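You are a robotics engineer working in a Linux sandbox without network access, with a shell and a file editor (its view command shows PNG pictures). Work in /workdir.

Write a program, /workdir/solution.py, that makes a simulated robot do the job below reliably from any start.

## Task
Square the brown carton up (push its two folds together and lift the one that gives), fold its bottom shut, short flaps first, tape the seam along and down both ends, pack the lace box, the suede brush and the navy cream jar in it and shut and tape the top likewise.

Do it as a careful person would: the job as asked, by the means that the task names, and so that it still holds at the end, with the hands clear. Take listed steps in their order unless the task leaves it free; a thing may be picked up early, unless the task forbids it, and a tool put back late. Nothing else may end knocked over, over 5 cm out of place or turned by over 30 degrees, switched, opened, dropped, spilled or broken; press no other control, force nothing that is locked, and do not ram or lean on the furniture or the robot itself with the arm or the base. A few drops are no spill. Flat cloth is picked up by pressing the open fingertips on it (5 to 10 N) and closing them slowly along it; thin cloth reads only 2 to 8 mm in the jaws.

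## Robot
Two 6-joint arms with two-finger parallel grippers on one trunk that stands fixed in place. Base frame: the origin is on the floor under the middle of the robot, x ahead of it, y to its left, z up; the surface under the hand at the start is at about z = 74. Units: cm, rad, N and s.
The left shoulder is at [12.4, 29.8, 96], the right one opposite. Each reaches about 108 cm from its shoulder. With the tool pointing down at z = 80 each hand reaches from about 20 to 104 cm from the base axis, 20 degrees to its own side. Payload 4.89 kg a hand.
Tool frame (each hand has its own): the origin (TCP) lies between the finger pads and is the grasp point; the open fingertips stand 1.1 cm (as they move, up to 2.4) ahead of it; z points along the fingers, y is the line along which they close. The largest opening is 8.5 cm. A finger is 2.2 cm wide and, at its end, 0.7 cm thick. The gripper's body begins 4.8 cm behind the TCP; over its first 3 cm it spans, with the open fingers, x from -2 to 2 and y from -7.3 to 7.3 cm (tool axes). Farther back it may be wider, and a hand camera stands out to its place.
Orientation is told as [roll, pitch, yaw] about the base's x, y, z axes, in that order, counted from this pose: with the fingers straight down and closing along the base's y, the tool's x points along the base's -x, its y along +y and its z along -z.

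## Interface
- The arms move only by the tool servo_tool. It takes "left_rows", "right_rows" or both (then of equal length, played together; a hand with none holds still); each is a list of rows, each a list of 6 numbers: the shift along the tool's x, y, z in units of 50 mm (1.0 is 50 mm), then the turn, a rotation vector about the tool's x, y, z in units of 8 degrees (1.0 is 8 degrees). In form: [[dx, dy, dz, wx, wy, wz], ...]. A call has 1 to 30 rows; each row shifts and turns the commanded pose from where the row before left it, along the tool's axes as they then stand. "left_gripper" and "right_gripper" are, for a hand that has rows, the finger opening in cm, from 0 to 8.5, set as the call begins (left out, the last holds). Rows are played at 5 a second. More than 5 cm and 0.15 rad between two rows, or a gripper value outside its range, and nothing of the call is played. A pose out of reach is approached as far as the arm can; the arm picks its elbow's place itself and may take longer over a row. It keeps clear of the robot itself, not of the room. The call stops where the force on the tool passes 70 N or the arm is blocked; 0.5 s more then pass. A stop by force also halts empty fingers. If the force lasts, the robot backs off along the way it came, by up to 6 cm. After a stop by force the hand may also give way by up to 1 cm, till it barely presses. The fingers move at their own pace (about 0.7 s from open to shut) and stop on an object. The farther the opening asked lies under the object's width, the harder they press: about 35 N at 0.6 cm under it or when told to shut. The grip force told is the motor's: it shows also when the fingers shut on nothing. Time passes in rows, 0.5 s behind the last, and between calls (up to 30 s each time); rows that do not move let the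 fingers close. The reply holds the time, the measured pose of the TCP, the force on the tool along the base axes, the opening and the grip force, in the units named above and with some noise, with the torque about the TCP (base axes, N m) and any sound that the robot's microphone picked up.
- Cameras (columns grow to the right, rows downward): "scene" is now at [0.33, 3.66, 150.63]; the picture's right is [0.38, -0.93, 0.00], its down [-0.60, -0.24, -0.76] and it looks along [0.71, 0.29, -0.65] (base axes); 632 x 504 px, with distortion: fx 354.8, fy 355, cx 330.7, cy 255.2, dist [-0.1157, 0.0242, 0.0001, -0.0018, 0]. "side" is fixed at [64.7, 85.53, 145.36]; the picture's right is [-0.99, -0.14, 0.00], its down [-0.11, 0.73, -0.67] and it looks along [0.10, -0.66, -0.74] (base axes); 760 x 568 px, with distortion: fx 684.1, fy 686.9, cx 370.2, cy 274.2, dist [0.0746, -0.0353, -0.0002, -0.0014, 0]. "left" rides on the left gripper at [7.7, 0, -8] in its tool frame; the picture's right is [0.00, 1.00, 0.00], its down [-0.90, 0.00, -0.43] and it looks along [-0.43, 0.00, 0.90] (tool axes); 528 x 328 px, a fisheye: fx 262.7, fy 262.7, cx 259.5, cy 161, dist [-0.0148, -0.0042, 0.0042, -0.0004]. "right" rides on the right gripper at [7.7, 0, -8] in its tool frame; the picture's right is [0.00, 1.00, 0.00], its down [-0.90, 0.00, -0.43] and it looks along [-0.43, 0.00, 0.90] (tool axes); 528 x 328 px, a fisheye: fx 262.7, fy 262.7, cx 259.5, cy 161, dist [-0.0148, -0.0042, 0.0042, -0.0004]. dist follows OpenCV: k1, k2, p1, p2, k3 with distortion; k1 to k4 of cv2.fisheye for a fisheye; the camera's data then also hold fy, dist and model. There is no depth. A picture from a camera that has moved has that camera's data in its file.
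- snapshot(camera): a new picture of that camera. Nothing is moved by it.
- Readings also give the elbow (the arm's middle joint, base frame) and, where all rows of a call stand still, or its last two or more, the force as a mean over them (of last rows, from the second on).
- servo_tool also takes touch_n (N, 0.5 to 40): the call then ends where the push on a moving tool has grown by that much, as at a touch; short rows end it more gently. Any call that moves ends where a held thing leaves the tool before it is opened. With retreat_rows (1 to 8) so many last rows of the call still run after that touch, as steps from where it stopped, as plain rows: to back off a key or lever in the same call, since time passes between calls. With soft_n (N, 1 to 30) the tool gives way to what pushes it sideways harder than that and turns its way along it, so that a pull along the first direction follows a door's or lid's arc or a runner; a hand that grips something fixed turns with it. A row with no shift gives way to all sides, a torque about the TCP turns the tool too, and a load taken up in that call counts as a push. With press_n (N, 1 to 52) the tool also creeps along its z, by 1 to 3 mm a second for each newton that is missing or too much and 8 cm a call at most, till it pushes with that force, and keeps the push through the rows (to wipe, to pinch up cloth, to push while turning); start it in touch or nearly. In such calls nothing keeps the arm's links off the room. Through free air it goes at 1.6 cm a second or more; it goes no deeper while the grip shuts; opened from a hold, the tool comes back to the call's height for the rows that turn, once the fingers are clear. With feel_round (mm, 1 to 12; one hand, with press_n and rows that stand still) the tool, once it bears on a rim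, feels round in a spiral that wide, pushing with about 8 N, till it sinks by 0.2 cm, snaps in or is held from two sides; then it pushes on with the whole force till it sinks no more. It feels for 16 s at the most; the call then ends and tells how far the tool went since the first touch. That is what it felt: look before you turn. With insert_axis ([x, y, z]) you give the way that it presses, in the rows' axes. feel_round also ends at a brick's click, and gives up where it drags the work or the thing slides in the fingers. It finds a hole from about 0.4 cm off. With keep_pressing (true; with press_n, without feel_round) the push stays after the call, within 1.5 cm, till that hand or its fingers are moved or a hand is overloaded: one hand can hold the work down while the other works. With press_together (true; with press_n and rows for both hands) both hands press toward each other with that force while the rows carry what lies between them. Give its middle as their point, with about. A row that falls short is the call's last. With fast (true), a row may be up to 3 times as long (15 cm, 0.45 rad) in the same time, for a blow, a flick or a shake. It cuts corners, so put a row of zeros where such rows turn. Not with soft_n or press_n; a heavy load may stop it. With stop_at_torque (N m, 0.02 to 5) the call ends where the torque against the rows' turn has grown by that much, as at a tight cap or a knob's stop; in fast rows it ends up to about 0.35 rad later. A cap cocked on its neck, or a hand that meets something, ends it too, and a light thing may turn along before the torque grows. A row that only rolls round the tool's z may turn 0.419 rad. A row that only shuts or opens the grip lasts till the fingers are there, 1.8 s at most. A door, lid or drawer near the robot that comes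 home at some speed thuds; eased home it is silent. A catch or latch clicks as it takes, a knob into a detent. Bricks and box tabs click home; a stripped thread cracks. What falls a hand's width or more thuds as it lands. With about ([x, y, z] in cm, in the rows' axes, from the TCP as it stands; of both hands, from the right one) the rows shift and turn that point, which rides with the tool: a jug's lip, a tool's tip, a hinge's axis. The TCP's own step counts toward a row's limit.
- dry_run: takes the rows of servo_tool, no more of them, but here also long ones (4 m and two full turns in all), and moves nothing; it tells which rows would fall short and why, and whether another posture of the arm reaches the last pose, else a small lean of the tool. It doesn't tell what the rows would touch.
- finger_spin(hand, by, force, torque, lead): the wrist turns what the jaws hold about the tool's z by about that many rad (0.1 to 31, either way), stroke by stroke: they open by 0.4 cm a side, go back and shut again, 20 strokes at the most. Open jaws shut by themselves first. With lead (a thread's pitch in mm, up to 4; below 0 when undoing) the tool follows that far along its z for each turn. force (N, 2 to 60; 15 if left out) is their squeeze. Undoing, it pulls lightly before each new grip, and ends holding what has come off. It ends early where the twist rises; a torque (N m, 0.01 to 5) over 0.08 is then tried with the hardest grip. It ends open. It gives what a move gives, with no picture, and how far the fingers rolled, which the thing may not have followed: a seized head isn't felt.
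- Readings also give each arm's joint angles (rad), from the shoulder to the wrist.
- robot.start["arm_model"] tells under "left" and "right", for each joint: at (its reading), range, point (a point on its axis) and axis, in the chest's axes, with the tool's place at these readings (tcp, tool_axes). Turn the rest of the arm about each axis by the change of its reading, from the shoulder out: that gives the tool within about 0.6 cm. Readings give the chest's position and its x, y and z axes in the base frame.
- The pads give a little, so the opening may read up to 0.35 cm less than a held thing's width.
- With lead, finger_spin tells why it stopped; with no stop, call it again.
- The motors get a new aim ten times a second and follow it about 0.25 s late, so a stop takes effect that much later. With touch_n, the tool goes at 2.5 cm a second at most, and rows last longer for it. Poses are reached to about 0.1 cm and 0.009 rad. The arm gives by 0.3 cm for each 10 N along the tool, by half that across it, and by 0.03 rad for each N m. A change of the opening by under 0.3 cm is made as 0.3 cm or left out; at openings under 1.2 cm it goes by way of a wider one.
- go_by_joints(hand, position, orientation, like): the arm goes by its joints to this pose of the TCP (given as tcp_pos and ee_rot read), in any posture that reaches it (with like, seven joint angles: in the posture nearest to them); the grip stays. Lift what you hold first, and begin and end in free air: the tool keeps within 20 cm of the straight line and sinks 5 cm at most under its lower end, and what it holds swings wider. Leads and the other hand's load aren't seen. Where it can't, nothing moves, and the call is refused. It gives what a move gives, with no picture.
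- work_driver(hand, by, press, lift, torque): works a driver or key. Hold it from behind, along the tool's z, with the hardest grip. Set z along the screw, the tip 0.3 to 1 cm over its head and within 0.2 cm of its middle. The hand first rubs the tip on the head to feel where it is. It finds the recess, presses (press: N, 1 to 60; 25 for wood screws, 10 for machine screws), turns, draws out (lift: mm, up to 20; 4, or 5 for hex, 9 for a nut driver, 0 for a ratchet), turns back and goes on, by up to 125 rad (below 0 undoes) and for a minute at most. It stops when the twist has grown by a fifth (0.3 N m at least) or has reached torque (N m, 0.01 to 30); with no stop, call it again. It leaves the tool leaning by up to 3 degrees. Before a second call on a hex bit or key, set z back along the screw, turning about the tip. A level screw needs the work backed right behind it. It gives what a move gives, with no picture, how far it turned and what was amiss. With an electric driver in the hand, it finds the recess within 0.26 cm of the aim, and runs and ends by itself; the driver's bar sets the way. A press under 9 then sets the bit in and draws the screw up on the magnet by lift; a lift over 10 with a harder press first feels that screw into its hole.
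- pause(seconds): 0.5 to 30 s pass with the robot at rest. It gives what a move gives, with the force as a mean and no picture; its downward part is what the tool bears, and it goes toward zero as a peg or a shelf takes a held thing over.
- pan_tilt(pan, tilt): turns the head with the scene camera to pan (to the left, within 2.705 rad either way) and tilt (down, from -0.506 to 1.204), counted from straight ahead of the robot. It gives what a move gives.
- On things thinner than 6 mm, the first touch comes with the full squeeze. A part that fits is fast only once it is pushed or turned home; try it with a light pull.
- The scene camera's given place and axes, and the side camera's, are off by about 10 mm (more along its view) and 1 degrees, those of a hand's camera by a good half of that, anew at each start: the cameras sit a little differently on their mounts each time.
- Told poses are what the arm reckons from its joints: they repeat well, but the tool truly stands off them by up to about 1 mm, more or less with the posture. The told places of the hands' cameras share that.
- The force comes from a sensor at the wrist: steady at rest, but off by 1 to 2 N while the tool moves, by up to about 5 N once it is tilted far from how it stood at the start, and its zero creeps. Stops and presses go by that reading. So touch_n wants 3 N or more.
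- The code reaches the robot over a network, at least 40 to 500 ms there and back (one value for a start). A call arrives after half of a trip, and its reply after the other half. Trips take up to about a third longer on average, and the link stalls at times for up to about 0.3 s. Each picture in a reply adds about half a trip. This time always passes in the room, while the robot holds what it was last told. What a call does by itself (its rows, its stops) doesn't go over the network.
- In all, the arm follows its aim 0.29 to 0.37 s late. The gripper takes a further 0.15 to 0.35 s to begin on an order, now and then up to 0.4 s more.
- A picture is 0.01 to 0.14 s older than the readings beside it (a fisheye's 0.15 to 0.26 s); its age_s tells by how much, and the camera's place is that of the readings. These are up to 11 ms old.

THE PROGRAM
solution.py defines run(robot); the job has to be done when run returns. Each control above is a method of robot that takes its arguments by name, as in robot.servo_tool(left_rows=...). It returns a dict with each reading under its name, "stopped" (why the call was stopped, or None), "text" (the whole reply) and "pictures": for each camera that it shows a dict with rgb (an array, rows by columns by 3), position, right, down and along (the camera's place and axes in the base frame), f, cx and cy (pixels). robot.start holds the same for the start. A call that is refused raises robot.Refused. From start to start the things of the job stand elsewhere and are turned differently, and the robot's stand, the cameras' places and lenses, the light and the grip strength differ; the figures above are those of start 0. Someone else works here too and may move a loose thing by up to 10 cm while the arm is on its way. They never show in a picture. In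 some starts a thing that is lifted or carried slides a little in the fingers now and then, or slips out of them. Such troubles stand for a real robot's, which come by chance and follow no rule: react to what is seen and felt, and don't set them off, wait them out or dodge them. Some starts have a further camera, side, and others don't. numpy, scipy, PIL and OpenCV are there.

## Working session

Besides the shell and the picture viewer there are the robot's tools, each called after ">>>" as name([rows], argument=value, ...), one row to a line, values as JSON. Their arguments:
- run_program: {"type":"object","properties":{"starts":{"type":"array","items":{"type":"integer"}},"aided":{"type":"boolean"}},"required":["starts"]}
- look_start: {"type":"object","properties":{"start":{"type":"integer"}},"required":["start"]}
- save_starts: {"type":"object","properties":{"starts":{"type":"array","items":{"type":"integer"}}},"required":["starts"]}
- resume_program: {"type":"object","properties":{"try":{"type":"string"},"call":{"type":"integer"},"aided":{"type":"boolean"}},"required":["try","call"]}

Start 0 reads:
clock: 0.0
left_tcp_pos: [44.51, 46.91, 100.71]
left_ee_rot: [0.0, 0.0, 0.0]
left_contact_force: [0.0, 0.0, 0.0]
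left_torque: [0.0, 0.0, 0.0]
left_opening: 8.51
left_grasp_force: 0.1
left_joint angles: [-0.48, -0.258, 0.0, 2.145, 1.887, 1.571, -0.48]
left_elbow: [-3.31, 36.41, 137.1]
right_tcp_pos: [59.94, -7.83, 98.6]
right_ee_rot: [0.0, 0.0, 0.0]
right_contact_force: [0.0, 0.0, 0.0]
right_torque: [0.0, 0.0, 0.0]
right_opening: 8.51
right_grasp_force: 0.0
right_joint angles: [0.353, 0.37, 0.0, 1.532, 1.904, 1.571, 0.353]
right_elbow: [20.2, -36.01, 135.61]
chest position: [0.02, 0.0, 95.98]
chest axes: [[1.0, -0.0004, 0.0], [0.0004, 1.0, 0.0], [0.0, 0.0, 1.0]]
head pan, tilt: [0.389, 0.702]
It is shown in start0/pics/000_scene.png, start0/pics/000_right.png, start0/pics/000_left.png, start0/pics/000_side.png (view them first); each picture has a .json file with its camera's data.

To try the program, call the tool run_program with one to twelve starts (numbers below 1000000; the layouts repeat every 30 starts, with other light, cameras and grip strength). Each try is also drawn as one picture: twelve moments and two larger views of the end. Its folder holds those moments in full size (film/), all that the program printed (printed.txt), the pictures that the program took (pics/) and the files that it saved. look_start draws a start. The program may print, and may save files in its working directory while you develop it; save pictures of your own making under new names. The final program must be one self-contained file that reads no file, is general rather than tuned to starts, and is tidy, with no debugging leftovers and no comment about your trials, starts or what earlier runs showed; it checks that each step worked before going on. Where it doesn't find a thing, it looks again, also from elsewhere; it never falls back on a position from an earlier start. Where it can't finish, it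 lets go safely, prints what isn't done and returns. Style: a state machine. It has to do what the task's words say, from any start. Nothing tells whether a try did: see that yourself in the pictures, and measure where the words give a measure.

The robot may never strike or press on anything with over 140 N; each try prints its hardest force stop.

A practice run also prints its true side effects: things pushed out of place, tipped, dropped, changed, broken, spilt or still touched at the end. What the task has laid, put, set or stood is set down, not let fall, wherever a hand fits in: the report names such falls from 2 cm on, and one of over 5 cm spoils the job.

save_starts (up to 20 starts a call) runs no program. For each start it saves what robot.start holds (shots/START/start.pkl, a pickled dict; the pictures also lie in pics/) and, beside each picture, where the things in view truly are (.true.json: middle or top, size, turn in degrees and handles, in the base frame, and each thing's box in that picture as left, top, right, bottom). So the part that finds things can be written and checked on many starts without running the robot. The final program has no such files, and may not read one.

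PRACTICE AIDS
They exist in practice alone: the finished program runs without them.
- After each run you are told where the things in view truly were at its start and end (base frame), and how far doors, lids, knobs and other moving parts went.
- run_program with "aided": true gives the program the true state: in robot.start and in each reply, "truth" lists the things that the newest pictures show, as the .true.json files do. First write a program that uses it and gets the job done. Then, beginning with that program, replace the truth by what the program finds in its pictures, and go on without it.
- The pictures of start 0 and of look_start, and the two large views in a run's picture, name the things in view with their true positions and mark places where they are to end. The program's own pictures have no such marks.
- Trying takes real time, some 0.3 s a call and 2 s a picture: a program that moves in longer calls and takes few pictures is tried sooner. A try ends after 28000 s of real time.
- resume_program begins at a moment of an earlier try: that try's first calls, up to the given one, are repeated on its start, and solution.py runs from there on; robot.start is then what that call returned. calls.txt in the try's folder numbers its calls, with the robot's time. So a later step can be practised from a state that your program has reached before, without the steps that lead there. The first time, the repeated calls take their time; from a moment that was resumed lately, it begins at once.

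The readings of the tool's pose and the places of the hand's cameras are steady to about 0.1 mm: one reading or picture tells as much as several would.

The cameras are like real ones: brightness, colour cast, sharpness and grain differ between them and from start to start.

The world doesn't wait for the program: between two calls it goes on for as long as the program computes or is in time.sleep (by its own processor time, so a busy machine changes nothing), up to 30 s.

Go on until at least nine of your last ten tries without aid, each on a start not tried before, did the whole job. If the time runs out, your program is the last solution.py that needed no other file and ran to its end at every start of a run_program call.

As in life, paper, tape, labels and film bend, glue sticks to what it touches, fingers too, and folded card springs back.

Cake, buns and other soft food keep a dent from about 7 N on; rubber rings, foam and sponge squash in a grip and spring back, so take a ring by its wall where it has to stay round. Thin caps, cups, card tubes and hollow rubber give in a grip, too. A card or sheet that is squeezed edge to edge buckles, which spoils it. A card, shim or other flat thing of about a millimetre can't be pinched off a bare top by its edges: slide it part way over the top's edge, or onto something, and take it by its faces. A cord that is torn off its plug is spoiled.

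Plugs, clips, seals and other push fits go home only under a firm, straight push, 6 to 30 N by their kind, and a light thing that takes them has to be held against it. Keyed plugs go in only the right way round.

```bash
cd /workdir; ls -laR . | head -60; nproc; free -g; python3 -c "import numpy, scipy, cv2, PIL; print(numpy.__version__, scipy.__version__, cv2.__version__, PIL.__version__)"; python3 --version
```

```text
.:
total 16
drwxr-xr-x  4 agent agent 4096 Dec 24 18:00 .
drwxr-xr-x 22 root  root  4096 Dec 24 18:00 ..
drwxr-xr-x  2 agent agent 4096 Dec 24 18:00 pics
drwxr-xr-x  3 agent agent 4096 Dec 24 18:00 start0

./pics:
total 8
drwxr-xr-x 2 agent agent 4096 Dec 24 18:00 .
drwxr-xr-x 4 agent agent 4096 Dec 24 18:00 ..

./start0:
total 12
drwxr-xr-x 3 agent agent 4096 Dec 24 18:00 .
drwxr-xr-x 4 agent agent 4096 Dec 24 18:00 ..
drwxr-xr-x 2 agent agent 4096 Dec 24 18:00 pics

./start0/pics:
total 1592
drwxr-xr-x 2 agent agent   4096 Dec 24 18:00 .
drwxr-xr-x 3 agent agent   4096 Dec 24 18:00 ..
-rw-r--r-- 1 agent agent    273 Jan  1  1970 000_left.json
-rw-r--r-- 1 agent agent 218627 Jan  1  1970 000_left.png
-rw-r--r-- 1 agent agent    272 Jan  1  1970 000_right.json
-rw-r--r-- 1 agent agent 240104 Jan  1  1970 000_right.png
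-rw-r--r-- 1 agent agent    272 Jan  1  1970 000_scene.json
-rw-r--r-- 1 agent agent 476316 Jan  1  1970 000_scene.png
-rw-r--r-- 1 agent agent    274 Jan  1  1970 000_side.json
-rw-r--r-- 1 agent agent 659802 Jan  1  1970 000_side.png
2
               total        used        free      shared  buff/cache   available
Mem:               3           0           3           0           0           3
Swap:              0           0           0
2.3.5 1.16.1 4.12.0 12.3.0
Python 3.13.15
```

View /workdir/start0/pics/000_scene.png

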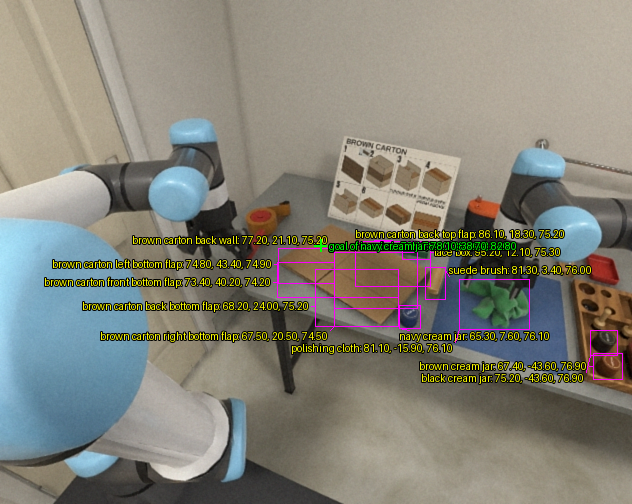

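View /workdir/start0/pics/000_side.png

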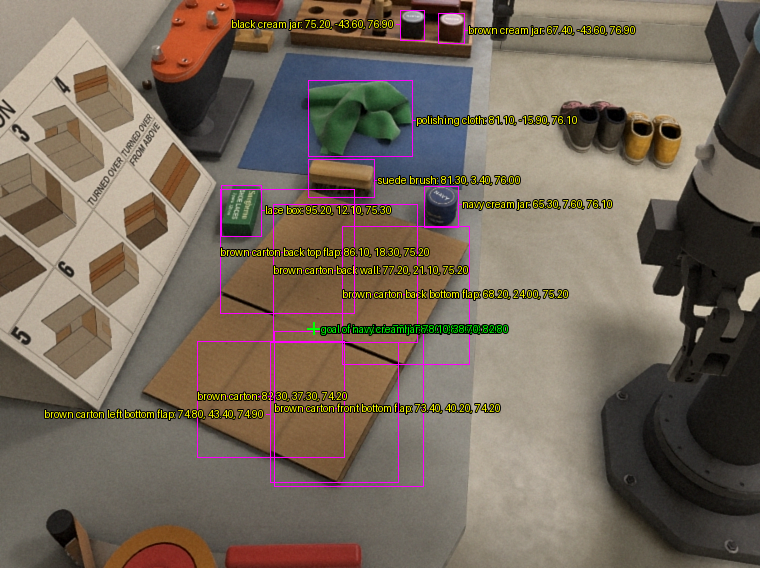

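View /workdir/start0/pics/000_left.png

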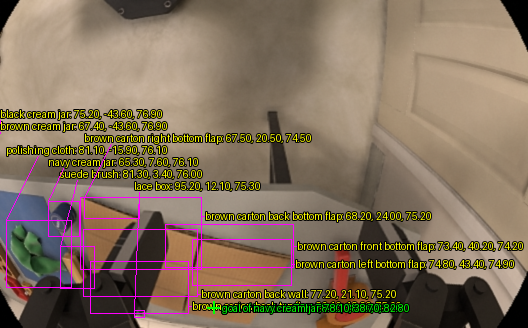

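View /workdir/start0/pics/000_right.png

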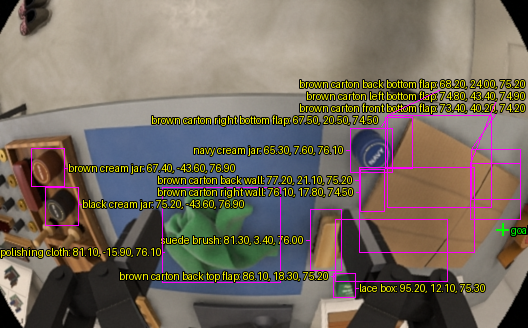

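>>> save_starts(starts=[0,1,2,3,4,5,6,7,8,9,10,11,12,13,14,15,16,17,18,19])

```text
shots/0: start.pkl, pics/000_scene.true.json, pics/000_right.true.json, pics/000_left.true.json, pics/000_side.true.json
shots/1: start.pkl, pics/000_scene.true.json, pics/000_right.true.json, pics/000_left.true.json, pics/000_side.true.json
shots/2: start.pkl, pics/000_scene.true.json, pics/000_right.true.json, pics/000_left.true.json, pics/000_side.true.json
shots/3: start.pkl, pics/000_scene.true.json, pics/000_right.true.json, pics/000_left.true.json, pics/000_side.true.json
shots/4: start.pkl, pics/000_scene.true.json, pics/000_right.true.json, pics/000_left.true.json, pics/000_side.true.json
shots/5: start.pkl, pics/000_scene.true.json, pics/000_right.true.json, pics/000_left.true.json, pics/000_side.true.json
shots/6: start.pkl, pics/000_scene.true.json, pics/000_right.true.json, pics/000_left.true.json, pics/000_side.true.json
shots/7: start.pkl, pics/000_scene.true.json, pics/000_right.true.json, pics/000_left.true.json, pics/000_side.true.json
shots/8: start.pkl, pics/000_scene.true.json, pics/000_right.true.json, pics/000_left.true.json, pics/000_side.true.json
shots/9: start.pkl, pics/000_scene.true.json, pics/000_right.true.json, pics/000_left.true.json, pics/000_side.true.json
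shots/10: start.pkl, pics/000_scene.true.json, pics/000_right.true.json, pics/000_left.true.json, pics/000_side.true.json
shots/11: start.pkl, pics/000_scene.true.json, pics/000_right.true.json, pics/000_left.true.json, pics/000_side.true.json
shots/12: start.pkl, pics/000_scene.true.json, pics/000_right.true.json, pics/000_left.true.json, pics/000_side.true.json
shots/13: start.pkl, pics/000_scene.true.json, pics/000_right.true.json, pics/000_left.true.json, pics/000_side.true.json
shots/14: start.pkl, pics/000_scene.true.json, pics/000_right.true.json, pics/000_left.true.json, pics/000_side.true.json
shots/15: start.pkl, pics/000_scene.true.json, pics/000_right.true.json, pics/000_left.true.json, pics/000_side.true.json
shots/16: start.pkl, pics/000_scene.true.json, pics/000_right.true.json, pics/000_left.true.json, pics/000_side.true.json
shots/17: start.pkl, pics/000_scene.true.json, pics/000_right.true.json, pics/000_left.true.json, pics/000_side.true.json
shots/18: start.pkl, pics/000_scene.true.json, pics/000_right.true.json, pics/000_left.true.json, pics/000_side.true.json
shots/19: start.pkl, pics/000_scene.true.json, pics/000_right.true.json, pics/000_left.true.json, pics/000_side.true.json
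```

```bash
cd /workdir; cat start0/pics/*.json; ls -R shots | head -40; ls pics | head
```

```text
{"position": [36.85, 46.87, 108.67], "right": [0.0009, 1.0, -0.0016], "down": [0.9024, -0.0002, 0.4309], "along": [0.4309, -0.0017, -0.9024], "f": 262.7, "cx": 259.5, "cy": 161.0, "fy": 262.7, "dist": [-0.0148, -0.0042, 0.0042, -0.0004], "model": "fisheye", "age_s": 0.248}{"position": [52.21, -7.78, 106.61], "right": [0.0006, 1.0, -0.001], "down": [0.9024, -0.0001, 0.4308], "along": [0.4308, -0.0012, -0.9024], "f": 262.7, "cx": 259.5, "cy": 161.0, "fy": 262.7, "dist": [-0.0148, -0.0042, 0.0042, -0.0004], "model": "fisheye", "age_s": 0.186}{"position": [0.33, 3.66, 150.63], "right": [0.3788, -0.9255, 0.0], "down": [-0.5969, -0.2443, -0.7642], "along": [0.7072, 0.2895, -0.645], "f": 354.8, "cx": 330.7, "cy": 255.2, "fy": 355.0, "dist": [-0.1157, 0.0242, 0.0001, -0.0018, 0], "model": "radial", "age_s": 0.031}{"position": [64.7, 85.53, 145.36], "right": [-0.9899, -0.142, 0.0], "down": [-0.1054, 0.7343, -0.6706], "along": [0.0952, -0.6638, -0.7419], "f": 684.1, "cx": 370.2, "cy": 274.2, "fy": 686.9, "dist": [0.0746, -0.0353, -0.0002, -0.0014, 0], "model": "radial", "age_s": 0.07}shots:
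0
1
10
11
12
13
14
15
16
17
18
19
2
3
4
5
6
7
8
9

shots/0:
pics
start.pkl

shots/0/pics:
000_left.json
000_left.png
000_left.true.json
000_right.json
000_right.png
000_right.true.json
000_scene.json
000_scene.png
000_scene.true.json
000_side.json
000_side.png
000_side.true.json
```

>>> save_starts(starts=[20,21,22,23,24,25,26,27,28,29])

```text
shots/20: start.pkl, pics/000_scene.true.json, pics/000_right.true.json, pics/000_left.true.json, pics/000_side.true.json
shots/21: start.pkl, pics/000_scene.true.json, pics/000_right.true.json, pics/000_left.true.json, pics/000_side.true.json
shots/22: start.pkl, pics/000_scene.true.json, pics/000_right.true.json, pics/000_left.true.json, pics/000_side.true.json
shots/23: start.pkl, pics/000_scene.true.json, pics/000_right.true.json, pics/000_left.true.json, pics/000_side.true.json
shots/24: start.pkl, pics/000_scene.true.json, pics/000_right.true.json, pics/000_left.true.json, pics/000_side.true.json
shots/25: start.pkl, pics/000_scene.true.json, pics/000_right.true.json, pics/000_left.true.json, pics/000_side.true.json
shots/26: start.pkl, pics/000_scene.true.json, pics/000_right.true.json, pics/000_left.true.json, pics/000_side.true.json
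shots/27: start.pkl, pics/000_scene.true.json, pics/000_right.true.json, pics/000_left.true.json, pics/000_side.true.json
shots/28: start.pkl, pics/000_scene.true.json, pics/000_right.true.json, pics/000_left.true.json, pics/000_side.true.json
shots/29: start.pkl, pics/000_scene.true.json, pics/000_right.true.json, pics/000_left.true.json, pics/000_side.true.json
```

```bash
cd /workdir; python3 -c "
import json,pickle
for c in ['side','scene']:
    d=json.load(open(f'shots/0/pics/000_{c}.true.json'))
    print(c, type(d))
    for t in (d if isinstance(d,list) else d.items()): print(t)
s=pickle.load(open('shots/0/start.pkl','rb'))
for k,v in s.items():
    if k!='pictures': print(k,':',v)
for k,v in s['pictures'].items(): print(k,{a:(b if a!='rgb' else b.shape) for a,b in v.items()})
"
```

```text
side <class 'dict'>
('time_s', 0.0)
('things', [{'name': 'brown carton', 'centre': [82.3, 37.3, 74.2], 'size': [24.0, 10.1, 0.4], 'yaw': -108.0, 'tilt': 0, 'foot_top_z': [74.0, 74.3], 'box': [197, 341, 344, 457]}, {'name': 'lace box', 'centre': [95.2, 12.1, 75.3], 'size': [8.5, 4.2, 2.6], 'yaw': 95.0, 'tilt': 0, 'foot_top_z': [74.0, 76.6], 'box': [221, 185, 261, 236]}, {'name': 'brown carton inside', 'top': [78.1, 38.7, 82.8], 'size': [22.8, 15.8], 'yaw': -108.0}, {'name': 'suede brush', 'centre': [81.3, 3.4, 76.0], 'size': [10.0, 3.6, 4.0], 'yaw': -2.0, 'tilt': 0, 'foot_top_z': [74.0, 78.0], 'box': [308, 159, 374, 197]}, {'name': 'navy cream jar', 'centre': [65.3, 7.6, 76.1], 'size': [4.8, 4.8, 4.2], 'yaw': 144.0, 'tilt': 0, 'foot_top_z': [74.0, 78.2], 'box': [424, 186, 458, 227]}, {'name': 'polishing cloth', 'centre': [81.1, -15.9, 76.1], 'corners': [[79.4, -23.7, 75.8], [91.7, -20.8, 75.5], [86.5, -4.6, 74.3], [74.9, -8.6, 75.4]], 'top_z': 80.6, 'own_corners': [[75.2, -8.9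, 74.2], [73.0, -18.5, 74.2], [88.2, -16.1, 74.2], [86.5, -4.6, 74.3]], 'lies_open': 0.3, 'box': [308, 80, 412, 156]}, {'name': 'brown carton right bottom flap', 'centre': [67.5, 20.5, 74.5], 'handles': [[65.1, 24.2, 74.4]], 'moves': 'turns', 'axis': [0.3, 0.95, -0.03], 'pivot': [71.7, 19.2, 74.5], 'now': -0.0, 'shut_open': [90.0, 0.0]}, {'name': 'brown carton right wall', 'centre': [76.1, 17.8, 74.5], 'moves': 'turns', 'axis': [-0.95, 0.3, 0.0], 'pivot': [78.7, 25.9, 74.3], 'now': 2.0, 'shut_open': [90.0, 0.0]}, {'name': 'brown carton front bottom flap', 'centre': [73.4, 40.2, 74.2], 'handles': [[71.3, 44.9, 74.2]], 'moves': 'turns', 'axis': [0.3, 0.95, 0.0], 'pivot': [77.5, 38.9, 74.2], 'now': 0.0, 'shut_open': [90.0, 0.0], 'box': [274, 331, 423, 486]}, {'name': 'brown carton left bottom flap', 'centre': [74.8, 43.4, 74.9], 'handles': [[70.7, 41.8, 75.0]], 'moves': 'turns', 'axis': [-0.3, -0.95, 0.03], 'pivot': [78.9, 42.1, 74.9], 'now': 0.0, 'shut_open': [90.0, 0.0], 'box': [270, 342, 398, 482]}, {'name': 'brown carton back bottom flap', 'centre': [68.2, 24.0, 75.2], 'handles': [[63.7, 21.3, 75.2]], 'moves': 'turns', 'axis': [-0.3, -0.95, 0.0], 'pivot': [72.4, 22.7, 75.2], 'now': 0.0, 'shut_open': [90.0, 0.0], 'box': [342, 226, 469, 364]}, {'name': 'brown carton back wall', 'centre': [77.2, 21.1, 75.2], 'moves': 'turns', 'axis': [-0.95, 0.3, 0.0], 'pivot': [73.5, 9.7, 75.0], 'now': 178.0, 'shut_open': [90.0, 0.0], 'box': [273, 204, 417, 342]}, {'name': 'brown cream jar', 'centre': [67.4, -43.6, 76.9], 'size': [4.8, 4.8, 4.2], 'yaw': 0.0, 'tilt': 0, 'foot_top_z': [74.8, 79.0], 'box': [438, 13, 464, 43]}, {'name': 'brown carton back top flap', 'centre': [86.1, 18.3, 75.2], 'handles': [[89.4, 17.2, 75.2]], 'moves': 'turns', 'axis': [0.3, 0.95, 0.0], 'pivot': [82.0, 19.6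, 75.2], 'now': 0.0, 'shut_open': [90.0, 0.0], 'box': [220, 189, 354, 313]}, {'name': 'black cream jar', 'centre': [75.2, -43.6, 76.9], 'size': [4.8, 4.8, 4.2], 'yaw': 0.0, 'tilt': 0, 'foot_top_z': [74.8, 79.0], 'box': [400, 10, 424, 40]}])
scene <class 'dict'>
('time_s', 0.0)
('things', [{'name': 'brown carton', 'centre': [82.3, 37.3, 74.2], 'size': [24.0, 10.1, 0.4], 'yaw': -108.0, 'tilt': 0, 'foot_top_z': [74.0, 74.3]}, {'name': 'lace box', 'centre': [95.2, 12.1, 75.3], 'size': [8.5, 4.2, 2.6], 'yaw': 95.0, 'tilt': 0, 'foot_top_z': [74.0, 76.6], 'box': [402, 241, 430, 259]}, {'name': 'brown carton inside', 'top': [78.1, 38.7, 82.8], 'size': [22.8, 15.8], 'yaw': -108.0}, {'name': 'suede brush', 'centre': [81.3, 3.4, 76.0], 'size': [10.0, 3.6, 4.0], 'yaw': -2.0, 'tilt': 0, 'foot_top_z': [74.0, 78.0], 'box': [425, 267, 445, 299]}, {'name': 'navy cream jar', 'centre': [65.3, 7.6, 76.1], 'size': [4.8, 4.8, 4.2], 'yaw': 144.0, 'tilt': 0, 'foot_top_z': [74.0, 78.2], 'box': [399, 305, 420, 328]}, {'name': 'polishing cloth', 'centre': [81.1, -15.9, 76.1], 'corners': [[79.4, -23.7, 75.8], [91.7, -20.8, 75.5], [86.5, -4.6, 74.3], [74.9, -8.6, 75.4]], 'top_z': 80.6, 'own_corners': [[75.2, -8.9, 74.2], [73.0, -18.5, 74.2], [88.2, -16.1, 74.2], [86.5, -4.6, 74.3]], 'lies_open': 0.3, 'box': [459, 279, 529, 329]}, {'name': 'brown carton right bottom flap', 'centre': [67.5, 20.5, 74.5], 'handles': [[65.1, 24.2, 74.4]], 'moves': 'turns', 'axis': [0.3, 0.95, -0.03], 'pivot': [71.7, 19.2, 74.5], 'now': -0.0, 'shut_open': [90.0, 0.0], 'box': [334, 297, 398, 326]}, {'name': 'brown carton right wall', 'centre': [76.1, 17.8, 74.5], 'moves': 'turns', 'axis': [-0.95, 0.3, 0.0], 'pivot': [78.7, 25.9, 74.3], 'now': 2.0, 'shut_open': [90.0, 0.0]}, {'name': 'brown carton front bottom flap', 'centre':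 [73.4, 40.2, 74.2], 'handles': [[71.3, 44.9, 74.2]], 'moves': 'turns', 'axis': [0.3, 0.95, 0.0], 'pivot': [77.5, 38.9, 74.2], 'now': 0.0, 'shut_open': [90.0, 0.0], 'box': [277, 262, 334, 297]}, {'name': 'brown carton left bottom flap', 'centre': [74.8, 43.4, 74.9], 'handles': [[70.7, 41.8, 75.0]], 'moves': 'turns', 'axis': [-0.3, -0.95, 0.03], 'pivot': [78.9, 42.1, 74.9], 'now': 0.0, 'shut_open': [90.0, 0.0], 'box': [278, 248, 334, 283]}, {'name': 'brown carton back bottom flap', 'centre': [68.2, 24.0, 75.2], 'handles': [[63.7, 21.3, 75.2]], 'moves': 'turns', 'axis': [-0.3, -0.95, 0.0], 'pivot': [72.4, 22.7, 75.2], 'now': 0.0, 'shut_open': [90.0, 0.0], 'box': [315, 269, 398, 326]}, {'name': 'brown carton back wall', 'centre': [77.2, 21.1, 75.2], 'moves': 'turns', 'axis': [-0.95, 0.3, 0.0], 'pivot': [73.5, 9.7, 75.0], 'now': 178.0, 'shut_open': [90.0, 0.0], 'box': [334, 252, 417, 308]}, {'name': 'brown cream jar', 'centre': [67.4, -43.6, 76.9], 'size': [4.8, 4.8, 4.2], 'yaw': 0.0, 'tilt': 0, 'foot_top_z': [74.8, 79.0], 'box': [593, 353, 622, 379]}, {'name': 'brown carton back top flap', 'centre': [86.1, 18.3, 75.2], 'handles': [[89.4, 17.2, 75.2]], 'moves': 'turns', 'axis': [0.3, 0.95, 0.0], 'pivot': [82.0, 19.6, 75.2], 'now': 0.0, 'shut_open': [90.0, 0.0], 'box': [355, 241, 430, 286]}, {'name': 'black cream jar', 'centre': [75.2, -43.6, 76.9], 'size': [4.8, 4.8, 4.2], 'yaw': 0.0, 'tilt': 0, 'foot_top_z': [74.8, 79.0], 'box': [590, 330, 617, 355]}])
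stopped : None
text : clock: 0.0
left_tcp_pos: [44.51, 46.91, 100.71]
left_ee_rot: [0.0, 0.0, 0.0]
left_contact_force: [0.0, 0.0, 0.0]
left_torque: [0.0, 0.0, 0.0]
left_opening: 8.51
left_grasp_force: 0.1
left_joint angles: [-0.48, -0.258, 0.0, 2.145, 1.887, 1.571, -0.48]
left_elbow: [-3.31, 36.41, 137.1]
right_tcp_pos: [59.94, -7.83, 98.6]
right_ee_rot: [0.0, 0.0, 0.0]
right_contact_force: [0.0, 0.0, 0.0]
right_torque: [0.0, 0.0, 0.0]
right_opening: 8.51
right_grasp_force: 0.0
right_joint angles: [0.353, 0.37, 0.0, 1.532, 1.904, 1.571, 0.353]
right_elbow: [20.2, -36.01, 135.61]
chest position: [0.02, 0.0, 95.98]
chest axes: [[1.0, -0.0004, 0.0], [0.0004, 1.0, 0.0], [0.0, 0.0, 1.0]]
head pan, tilt: [0.389, 0.702]
clock : 0.0
left_tcp_pos : [44.51, 46.91, 100.71]
left_ee_rot : [0.0, 0.0, 0.0]
left_contact_force : [0.0, 0.0, 0.0]
left_torque : [0.0, 0.0, 0.0]
left_opening : 8.51
left_grasp_force : 0.1
left_joint angles : [-0.48, -0.258, 0.0, 2.145, 1.887, 1.571, -0.48]
left_elbow : [-3.31, 36.41, 137.1]
right_tcp_pos : [59.94, -7.83, 98.6]
right_ee_rot : [0.0, 0.0, 0.0]
right_contact_force : [0.0, 0.0, 0.0]
right_torque : [0.0, 0.0, 0.0]
right_opening : 8.51
right_grasp_force : 0.0
right_joint angles : [0.353, 0.37, 0.0, 1.532, 1.904, 1.571, 0.353]
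right_elbow : [20.2, -36.01, 135.61]
chest position : [0.02, 0.0, 95.98]
chest axes : [[1.0, -0.0004, 0.0], [0.0004, 1.0, 0.0], [0.0, 0.0, 1.0]]
head pan, tilt : [0.389, 0.702]
arm_model : {'left': {'at': [-0.47979, -0.25761, 0.0, 2.14431, 1.8867, 1.57097, -0.47997], 'range': [[-2.96706, 2.96706], [-1.65806, 1.95477], [0.0, 0.0], [0.03491, 2.86234], [-1.15192, 4.76475], [-2.96706, 2.96706], [-3.05433, 3.05433]], 'point': [[6.0, 42.0, 0.0], [12.37, 29.76, 0.0], [12.37, 29.76, 0.0], [-3.28, 36.38, 41.1], [29.77, 53.58, 28.92], [35.64, 42.31, 28.92], [44.5, 46.93, 18.91]], 'axis': [[0.0, 0.0, -1.0], [-0.4616, 0.8871, 0.0], [0.0, 0.0, 0.0], [-0.4616, 0.8871, 0.0], [0.4616, -0.8871, 0.0], [0.8871, 0.4616, -0.0002], [0.0002, 0.0, 1.0]], 'slides': [False, False, False, False, False, False, False], 'tcp': [44.5, 46.93, 4.71], 'tool_axes': [[-1.0, 0.0002, 0.0002], [0.0002, 1.0, 0.0], [-0.0002, 0.0, -1.0]]}, 'right': {'at': [0.35325, 0.37036, 0.0, 1.5331, 1.90328, 1.5701, 0.35308], 'range': [[-2.96706, 2.96706], [-1.65806, 1.95477], [0.0, 0.0], [0.03491, 2.86234], [-1.15192, 4.76475], [-2.96706, 2.96706], [-3.05433, 3.05433]], 'point': [[6.0, -42.0, 0.0], [1.23, -29.05, 0.0], [1.23, -29.05, 0.0], [20.19, -36.02, 39.62], [54.95, -23.21, 26.82], [50.56, -11.29, 26.82], [59.94, -7.82, 16.82]], 'axis': [[0.0, 0.0, 1.0], [-0.3459, 0.9383, 0.0], [0.0, 0.0, 0.0], [-0.3459, 0.9383, 0.0], [0.3459, -0.9383, 0.0], [-0.9383, -0.3459, 0.0001], [-0.0003, 0.0007, -1.0]], 'slides': [False, False, False, False, False, False, False], 'tcp': [59.94, -7.81, 2.62], 'tool_axes': [[-1.0, -0.0002, 0.0003], [-0.0002, 1.0, 0.0007], [-0.0003, 0.0007, -1.0]]}}
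scene {'position': array([  0.33,   3.66, 150.63]), 'right': array([ 0.3788, -0.9255,  0.    ]), 'down': array([-0.5969, -0.2443, -0.7642]), 'along': array([ 0.7072,  0.2895, -0.645 ]), 'f': 354.8, 'cx': 330.7, 'cy': 255.2, 'fy': 355.0, 'dist': array([-1.157e-01,  2.420e-02,  1.000e-04, -1.800e-03,  0.000e+00]), 'model': 'radial', 'age_s': 0.031, 'rgb': (504, 632, 3)}
right {'position': array([ 52.21,  -7.78, 106.61]), 'right': array([ 6.e-04,  1.e+00, -1.e-03]), 'down': array([ 9.024e-01, -1.000e-04,  4.308e-01]), 'along': array([ 0.4308, -0.0012, -0.9024]), 'f': 262.7, 'cx': 259.5, 'cy': 161.0, 'fy': 262.7, 'dist': array([-0.0148, -0.0042,  0.0042, -0.0004]), 'model': 'fisheye', 'age_s': 0.186, 'rgb': (328, 528, 3)}
left {'position': array([ 36.85,  46.87, 108.67]), 'right': array([ 9.0e-04,  1.0e+00, -1.6e-03]), 'down': array([ 9.024e-01, -2.000e-04,  4.309e-01]), 'along': array([ 0.4309, -0.0017, -0.9024]), 'f': 262.7, 'cx': 259.5, 'cy': 161.0, 'fy': 262.7, 'dist': array([-0.0148, -0.0042,  0.0042, -0.0004]), 'model': 'fisheye', 'age_s': 0.248, 'rgb': (328, 528, 3)}
side {'position': array([ 64.7 ,  85.53, 145.36]), 'right': array([-0.9899, -0.142 ,  0.    ]), 'down': array([-0.1054,  0.7343, -0.6706]), 'along': array([ 0.0952, -0.6638, -0.7419]), 'f': 684.1, 'cx': 370.2, 'cy': 274.2, 'fy': 686.9, 'dist': array([ 0.0746, -0.0353, -0.0002, -0.0014,  0.    ]), 'model': 'radial', 'age_s': 0.07, 'rgb': (568, 760, 3)}
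```

View /workdir/shots/0/pics/000_side.png

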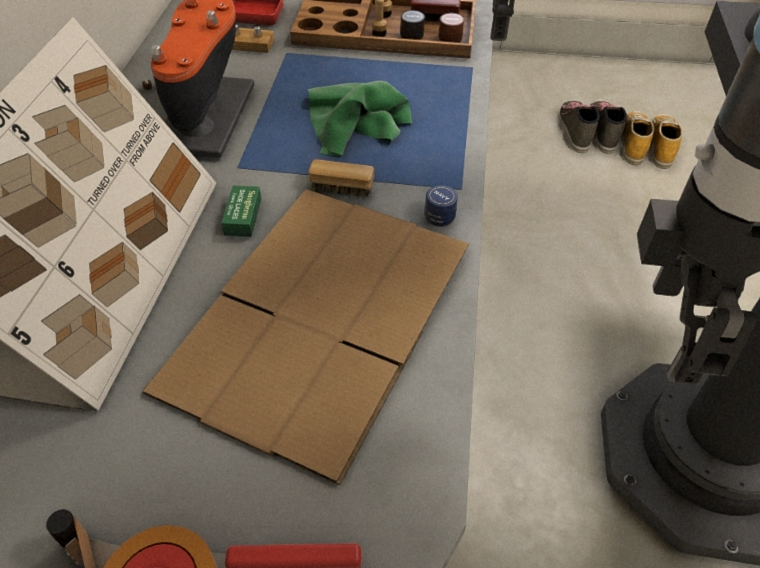

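```bash
cd /workdir; mkdir -p tmp; cat > mont.py <<'E'
import sys,cv2,numpy as np
def mont(files,cols,out,scale=1.0,labels=None):
    ims=[cv2.imread(f) if isinstance(f,str) else f for f in files]
    h=max(i.shape[0] for i in ims);w=max(i.shape[1] for i in ims)
    rows=(len(ims)+cols-1)//cols
    M=np.zeros((rows*h,cols*w,3),np.uint8)
    for k,i in enumerate(ims):
        i=i.copy()
        lab=labels[k] if labels else (files[k][-28:] if isinstance(files[k],str) else str(k))
        cv2.putText(i,lab,(5,18),cv2.FONT_HERSHEY_SIMPLEX,0.55,(0,255,255),2)
        M[k//cols*h:k//cols*h+i.shape[0],k%cols*w:k%cols*w+i.shape[1]]=i
    if scale!=1: M=cv2.resize(M,None,fx=scale,fy=scale,interpolation=cv2.INTER_AREA if scale<1 else cv2.INTER_CUBIC)
    cv2.imwrite(out,M)
if __name__=='__main__':
    mont(sys.argv[4:],int(sys.argv[2]),sys.argv[1],float(sys.argv[3]))
E
python3 mont.py tmp/m1.png 3 0.9 $(for i in 0 1 2 3 4 5 6 7 8; do echo shots/$i/pics/000_scene.png; done)
python3 mont.py tmp/m2.png 3 0.75 $(for i in 0 1 2 3 4 5 6 7 8; do echo shots/$i/pics/000_side.png; done)
python3 - <<'E'
import json,pickle,glob
for i in range(30):
    T={}
    for f in glob.glob(f'shots/{i}/pics/*.true.json'):
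        for t in json.load(open(f))['things']: T.setdefault(t['name'],t)
    s=pickle.load(open(f'shots/{i}/start.pkl','rb'))
    print(i, s['left_tcp_pos'], s['right_tcp_pos'], s['chest position'], s['head pan, tilt'])
    for n,t in T.items():
        if 'flap' in n or 'wall' in n or 'cloth' in n or 'brown cream' in n or 'black cream' in n: continue
        print('    ',n,t.get('centre',t.get('top')),t.get('size'),t.get('yaw'))
E
```

```text
0 [44.51, 46.91, 100.71] [59.94, -7.83, 98.6] [0.02, 0.0, 95.98] [0.389, 0.702]
     brown carton [82.3, 37.3, 74.2] [24.0, 10.1, 0.4] -108.0
     lace box [95.2, 12.1, 75.3] [8.5, 4.2, 2.6] 95.0
     brown carton inside [78.1, 38.7, 82.8] [22.8, 15.8] -108.0
     suede brush [81.3, 3.4, 76.0] [10.0, 3.6, 4.0] -2.0
     navy cream jar [65.3, 7.6, 76.1] [4.8, 4.8, 4.2] 144.0
1 [44.39, 39.74, 106.67] [55.74, -5.75, 102.86] [-0.01, -0.0, 96.01] [0.33, 0.599]
     brown carton [82.3, 36.0, 74.2] [24.0, 10.1, 0.4] -90.0
     lace box [98.7, -0.7, 75.4] [8.5, 4.2, 2.6] 54.0
     brown carton inside [77.9, 36.0, 82.8] [22.8, 15.8] -90.0
     suede brush [83.8, 0.2, 76.0] [10.0, 3.6, 4.0] -24.0
     navy cream jar [72.3, 1.3, 76.1] [4.8, 4.8, 4.2] -90.0
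2 [50.75, 46.6, 102.43] [55.15, -9.9, 103.71] [0.01, -0.02, 96.01] [0.131, 0.724]
     brown carton [85.6, 36.5, 74.2] [24.0, 10.1, 0.4] -98.0
     lace box [97.9, -2.3, 75.4] [8.5, 4.2, 2.6] -88.0
     brown carton inside [81.2, 37.1, 82.8] [22.8, 15.8] -98.0
     suede brush [87.3, -2.8, 76.1] [10.0, 3.6, 4.0] 102.0
     navy cream jar [75.1, 4.9, 76.1] [4.8, 4.8, 4.2] -8.0
3 [58.3, 43.84, 103.59] [55.88, -4.97, 107.64] [0.02, 0.01, 95.99] [0.188, 0.745]
     brown carton [82.3, 36.0, 74.2] [24.0, 10.1, 0.4] -90.0
     lace box [94.8, -1.2, 75.4] [8.5, 4.2, 2.6] 107.0
     brown carton inside [77.9, 36.0, 82.8] [22.8, 15.8] -90.0
     suede brush [83.3, 1.3, 76.0] [10.0, 3.6, 4.0] -2.0
     navy cream jar [70.8, -0.4, 76.1] [4.8, 4.8, 4.2] 89.0
     red tape gun [87.2, 57.4, 76.9] [30.7, 12.5, 5.8] 10.0
4 [49.45, 37.92, 105.64] [56.05, -1.64, 106.49] [-0.01, 0.0, 95.99] [0.293, 0.78]
     lace box [99.0, 9.0, 75.3] [8.5, 4.2, 2.6] -53.0
     brown carton inside [71.5, 32.5, 82.8] [22.8, 15.8] -89.0
     suede brush [82.1, 1.3, 76.0] [10.0, 3.6, 4.0] -9.0
     navy cream jar [69.9, -0.4, 76.1] [4.8, 4.8, 4.2] 156.0
5 [51.43, 45.53, 102.42] [55.7, -6.23, 104.08] [0.01, 0.0, 96.0] [0.335, 0.766]
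     brown carton [76.7, 35.5, 74.2] [24.0, 10.1, 0.4] -62.0
     lace box [100.8, 3.9, 75.3] [8.5, 4.2, 2.6] 35.0
     brown carton inside [72.8, 33.4, 82.8] [22.8, 15.8] -62.0
     suede brush [89.1, 6.2, 76.0] [10.0, 3.6, 4.0] 18.0
     navy cream jar [72.8, -0.7, 76.1] [4.8, 4.8, 4.2] -126.0
6 [49.16, 43.02, 102.75] [55.51, -7.46, 106.05] [0.02, -0.0, 95.99] [0.286, 0.915]
     brown carton [77.3, 36.0, 74.2] [24.0, 10.1, 0.4] -90.0
     lace box [93.6, 0.6, 75.4] [8.5, 4.2, 2.6] 112.0
     brown carton inside [72.9, 36.0, 82.8] [22.8, 15.8] -90.0
     suede brush [79.8, 2.4, 76.0] [10.0, 3.6, 4.0] 34.0
     navy cream jar [63.6, -1.4, 76.1] [4.8, 4.8, 4.2] -18.0
7 [61.9, 41.63, 104.99] [55.83, -5.08, 100.86] [0.02, -0.02, 96.0] [0.204, 0.735]
     brown carton [84.6, 35.2, 74.2] [24.0, 10.1, 0.4] -93.0
     lace box [104.8, 4.1, 75.3] [8.5, 4.2, 2.6] -177.0
     brown carton inside [80.2, 35.4, 82.8] [22.8, 15.8] -93.0
     suede brush [88.3, 0.3, 76.0] [10.0, 3.6, 4.0] 3.0
     navy cream jar [77.2, 3.2, 76.1] [4.8, 4.8, 4.2] -24.0
8 [51.09, 42.29, 106.89] [55.15, -10.18, 98.67] [-0.01, 0.01, 96.01] [0.192, 0.756]
     brown carton [82.3, 36.0, 74.2] [24.0, 10.1, 0.4] -90.0
     lace box [99.9, 2.7, 75.3] [8.5, 4.2, 2.6] 168.0
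     brown carton inside [77.9, 36.0, 82.8] [22.8, 15.8] -90.0
     suede brush [80.0, 1.8, 76.0] [10.0, 3.6, 4.0] -154.0
     navy cream jar [70.7, -2.7, 76.2] [4.8, 4.8, 4.2] 80.0
9 [52.09, 33.53, 107.29] [55.22, -9.51, 102.74] [0.0, 0.01, 96.0] [0.26, 0.714]
     brown carton [86.7, 38.5, 74.2] [24.0, 10.1, 0.4] -85.0
     lace box [98.3, 6.7, 75.3] [8.5, 4.2, 2.6] -159.0
     brown carton inside [82.3, 38.1, 82.8] [22.8, 15.8] -85.0
     suede brush [86.1, 2.3, 76.0] [10.0, 3.6, 4.0] -98.0
     navy cream jar [73.9, 2.9, 76.1] [4.8, 4.8, 4.2] 39.0
10 [54.09, 45.02, 108.46] [54.9, -11.25, 98.86] [-0.0, 0.01, 96.0] [0.187, 0.778]
     brown carton [81.1, 35.4, 74.2] [24.0, 10.1, 0.4] -105.0
     lace box [93.4, 0.5, 75.4] [8.5, 4.2, 2.6] 130.0
     brown carton inside [76.8, 36.6, 82.8] [22.8, 15.8] -105.0
     suede brush [81.7, -1.8, 76.1] [10.0, 3.6, 4.0] -157.0
     navy cream jar [71.7, 2.8, 76.1] [4.8, 4.8, 4.2] -104.0
11 [49.8, 42.73, 108.45] [55.96, 0.3, 106.22] [-0.02, 0.01, 95.99] [0.251, 0.721]
     brown carton [80.9, 38.4, 74.2] [24.0, 10.1, 0.4] -92.0
     lace box [98.2, 5.4, 75.4] [8.5, 4.2, 2.6] -124.0
     brown carton inside [76.5, 38.6, 82.8] [22.8, 15.8] -92.0
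     suede brush [85.7, 2.2, 76.1] [10.0, 3.6, 4.0] -70.0
     navy cream jar [73.8, 6.8, 76.1] [4.8, 4.8, 4.2] 59.0
12 [47.24, 45.63, 103.44] [55.8, -5.26, 98.39] [-0.02, -0.0, 96.0] [0.449, 0.915]
     brown carton [77.3, 38.6, 74.2] [24.0, 10.1, 0.4] -86.0
     lace box [100.0, 8.8, 75.3] [8.5, 4.2, 2.6] 103.0
     brown carton inside [72.8, 38.3, 82.8] [22.8, 15.8] -86.0
     suede brush [79.4, 6.7, 76.0] [10.0, 3.6, 4.0] -17.0
     navy cream jar [68.6, 3.9, 76.1] [4.8, 4.8, 4.2] 85.0
13 [56.2, 53.94, 108.7] [56.01, 0.14, 108.96] [-0.0, 0.01, 96.02] [0.326, 0.759]
     brown carton [72.3, 44.8, 74.2] [24.0, 10.1, 0.4] -90.0
     lace box [95.5, 10.6, 75.3] [8.5, 4.2, 2.6] -173.0
     brown carton inside [67.8, 44.8, 82.8] [22.8, 15.8] -90.0
     suede brush [85.9, 10.2, 76.1] [10.0, 3.6, 4.0] -99.0
     navy cream jar [65.9, 11.1, 76.1] [4.8, 4.8, 4.2] -55.0
14 [41.25, 50.39, 99.16] [56.01, -2.03, 106.07] [0.01, -0.01, 96.0] [0.367, 0.787]
     brown carton [71.0, 41.3, 74.2] [24.0, 10.1, 0.4] -88.0
     lace box [93.3, 17.9, 75.3] [8.5, 4.2, 2.6] -83.0
     brown carton inside [66.6, 41.1, 82.8] [22.8, 15.8] -88.0
     suede brush [80.5, 6.8, 76.0] [10.0, 3.6, 4.0] 52.0
     navy cream jar [64.4, 8.8, 76.1] [4.8, 4.8, 4.2] -64.0
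15 [63.78, 47.8, 99.37] [55.52, -7.48, 108.01] [0.02, 0.02, 96.0] [0.11, 0.574]
     brown carton [78.6, 32.9, 74.2] [24.0, 10.1, 0.4] -99.0
     lace box [93.4, 8.6, 75.3] [8.5, 4.2, 2.6] 84.0
     brown carton inside [74.2, 33.6, 82.8] [22.8, 15.8] -99.0
     suede brush [77.5, -2.1, 76.1] [10.0, 3.6, 4.0] 83.0
     navy cream jar [68.4, 1.2, 76.1] [4.8, 4.8, 4.2] 136.0
     red tape gun [87.4, 57.9, 76.9] [30.7, 12.5, 5.8] 8.0
16 [49.66, 43.47, 103.78] [55.05, -10.52, 99.87] [-0.0, -0.01, 96.0] [0.194, 0.775]
     brown carton [72.7, 33.6, 74.2] [24.0, 10.1, 0.4] -85.0
     lace box [95.6, 11.2, 75.3] [8.5, 4.2, 2.6] -142.0
     brown carton inside [68.3, 33.2, 82.8] [22.8, 15.8] -85.0
     suede brush [80.8, -0.1, 76.0] [10.0, 3.6, 4.0] 142.0
     navy cream jar [67.1, 0.3, 76.1] [4.8, 4.8, 4.2] -147.0
17 [48.46, 40.94, 107.99] [55.21, -9.61, 105.81] [0.01, -0.01, 96.0] [0.269, 0.764]
     lace box [98.8, 7.7, 75.3] [8.5, 4.2, 2.6] -13.0
     brown carton inside [73.0, 37.3, 82.8] [22.8, 15.8] -80.0
     suede brush [82.0, 3.2, 76.0] [10.0, 3.6, 4.0] -171.0
     navy cream jar [64.8, 7.9, 76.1] [4.8, 4.8, 4.2] -115.0
18 [51.46, 44.15, 99.96] [63.58, -8.82, 98.86] [-0.0, -0.0, 96.01] [0.384, 0.709]
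     brown carton [82.3, 36.0, 74.2] [24.0, 10.1, 0.4] -90.0
     lace box [95.7, -2.3, 75.4] [8.5, 4.2, 2.6] -25.0
     brown carton inside [77.9, 36.0, 82.8] [22.8, 15.8] -90.0
     suede brush [79.3, -0.2, 76.0] [10.0, 3.6, 4.0] -20.0
     navy cream jar [66.6, 0.9, 76.1] [4.8, 4.8, 4.2] -15.0
19 [44.79, 42.78, 104.28] [55.27, -58.48, 99.2] [-0.0, 0.01, 95.99] [0.07, 0.747]
     brown carton [82.3, 36.0, 74.2] [24.0, 10.1, 0.4] -90.0
     lace box [96.0, -1.4, 75.4] [8.5, 4.2, 2.6] 110.0
     brown carton inside [77.8, 36.0, 82.8] [22.8, 15.8] -90.0
     suede brush [85.0, -0.1, 76.0] [10.0, 3.6, 4.0] 164.0
     navy cream jar [70.4, 1.9, 76.1] [4.8, 4.8, 4.2] -117.0
     shine brush [76.2, -56.3, 76.8] [10.0, 3.6, 4.0] 0.0
     dauber brush [86.8, -56.3, 78.7] [3.0, 3.0, 7.8] -90.0
     shine caddy [86.0, -52.3, 75.4] [36.0, 18.2, 2.8] 0.0
     sole brush [83.7, -81.5, 76.0] [11.0, 2.8, 3.9] -89.0
20 [48.28, 41.91, 102.62] [55.38, -8.76, 101.42] [0.0, 0.01, 95.99] [0.251, 0.757]
     lace box [96.7, -1.6, 75.4] [8.5, 4.2, 2.6] 122.0
     brown carton inside [85.7, 41.2, 82.8] [22.8, 15.8] -116.0
     suede brush [87.9, -1.5, 76.1] [10.0, 3.6, 4.0] -98.0
     navy cream jar [78.2, 7.7, 76.1] [4.8, 4.8, 4.2] -66.0
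21 [47.97, 43.33, 98.38] [56.04, -0.12, 101.74] [0.01, -0.01, 96.0] [0.258, 0.754]
     lace box [95.9, 3.1, 75.4] [8.5, 4.2, 2.6] -50.0
     brown carton inside [72.8, 41.0, 82.8] [22.8, 15.8] -90.0
     suede brush [78.1, 2.8, 76.1] [10.0, 3.6, 4.0] -172.0
     navy cream jar [68.2, 6.4, 76.1] [4.8, 4.8, 4.2] -90.0
22 [51.91, 49.45, 101.45] [67.0, -13.32, 98.97] [0.01, 0.0, 96.02] [0.209, 0.592]
     brown carton [85.9, 34.9, 74.2] [24.0, 10.1, 0.4] -104.0
     lace box [78.3, 1.4, 75.3] [8.5, 4.2, 2.6] 5.0
     brown carton inside [81.6, 36.0, 82.8] [22.8, 15.8] -104.0
     suede brush [100.9, 5.3, 76.0] [10.0, 3.6, 4.0] 84.0
     navy cream jar [69.1, 3.4, 76.1] [4.8, 4.8, 4.2] -155.0
     shiny stud [110.4, -20.2, 90.8] [1.6, 1.8, 2.4] -90.0
23 [55.26, 50.83, 105.21] [55.67, -6.58, 105.03] [0.01, -0.0, 95.98] [0.089, 0.593]
     brown carton [75.1, 38.8, 74.2] [24.0, 10.1, 0.4] -85.0
     lace box [97.8, 7.5, 75.3] [8.5, 4.2, 2.6] -77.0
     brown carton inside [70.7, 38.4, 82.8] [22.8, 15.8] -85.0
     suede brush [85.4, 7.5, 76.0] [10.0, 3.6, 4.0] -180.0
     navy cream jar [73.4, 6.9, 76.1] [4.8, 4.8, 4.2] -18.0
24 [44.51, 41.09, 104.99] [60.21, -10.71, 104.34] [0.01, -0.02, 96.03] [0.309, 0.787]
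     brown carton [72.7, 34.3, 74.2] [24.0, 10.1, 0.4] -92.0
     lace box [98.1, -1.1, 75.3] [8.5, 4.2, 2.6] 8.0
     brown carton inside [68.3, 34.5, 82.8] [22.8, 15.8] -92.0
     suede brush [78.6, 1.9, 76.0] [10.0, 3.6, 4.0] 165.0
     navy cream jar [68.6, 1.4, 76.1] [4.8, 4.8, 4.2] -67.0
25 [55.05, 38.54, 108.02] [55.97, -1.68, 104.54] [0.01, -0.02, 96.02] [0.251, 0.749]
     brown carton [78.0, 34.7, 74.2] [24.0, 10.1, 0.4] -70.0
     lace box [100.1, 6.6, 75.3] [8.5, 4.2, 2.6] 73.0
     brown carton inside [73.8, 33.2, 82.8] [22.8, 15.8] -70.0
     suede brush [81.4, -1.3, 76.1] [10.0, 3.6, 4.0] 137.0
     navy cream jar [66.5, 6.0, 76.1] [4.8, 4.8, 4.2] -126.0
26 [52.58, 46.62, 101.64] [55.99, -2.78, 106.3] [0.0, -0.0, 95.99] [0.23, 0.744]
     brown carton [77.3, 36.0, 74.2] [24.0, 10.1, 0.4] -90.0
     lace box [96.0, 7.9, 75.3] [8.5, 4.2, 2.6] 100.0
     brown carton inside [72.9, 36.0, 82.8] [22.8, 15.8] -90.0
     suede brush [90.0, -2.8, 76.1] [10.0, 3.6, 4.0] 48.0
     navy cream jar [76.2, -2.5, 76.2] [4.8, 4.8, 4.2] 88.0
     red tape gun [82.2, 57.4, 76.9] [30.7, 12.5, 5.8] 10.0
27 [59.15, 44.74, 108.06] [62.02, -10.92, 100.73] [-0.01, 0.01, 96.01] [0.323, 0.796]
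     brown carton [77.1, 35.2, 74.2] [24.0, 10.1, 0.4] -76.0
     lace box [94.5, -1.2, 75.3] [8.5, 4.2, 2.6] -2.0
     brown carton inside [72.8, 34.1, 82.8] [22.8, 15.8] -76.0
     suede brush [78.5, -0.6, 76.1] [10.0, 3.6, 4.0] 33.0
     navy cream jar [67.9, 1.6, 76.1] [4.8, 4.8, 4.2] -92.0
28 [56.8, 51.55, 108.18] [63.33, -14.49, 100.56] [-0.0, -0.0, 96.02] [0.302, 0.799]
     brown carton [79.7, 33.4, 74.2] [24.0, 10.1, 0.4] -84.0
     lace box [93.9, 1.7, 75.3] [8.5, 4.2, 2.6] 22.0
     brown carton inside [75.2, 32.9, 82.8] [22.8, 15.8] -84.0
     suede brush [81.3, -1.4, 76.1] [10.0, 3.6, 4.0] -135.0
     navy cream jar [71.4, 0.6, 76.1] [4.8, 4.8, 4.2] 81.0
     red tape gun [83.2, 58.2, 76.9] [30.7, 12.5, 5.8] 11.0
     shiny stud [105.4, -20.2, 90.8] [1.6, 1.8, 2.4] -90.0
29 [61.6, 51.95, 107.35] [55.33, -8.74, 101.76] [-0.0, 0.01, 96.01] [0.063, 0.564]
     lace box [103.0, 2.3, 75.3] [8.5, 4.2, 2.6] 100.0
     brown carton inside [79.8, 29.8, 82.8] [22.8, 15.8] -113.0
     suede brush [94.0, -0.7, 76.1] [10.0, 3.6, 4.0] -116.0
     navy cream jar [71.5, -1.5, 76.1] [4.8, 4.8, 4.2] 98.0
```

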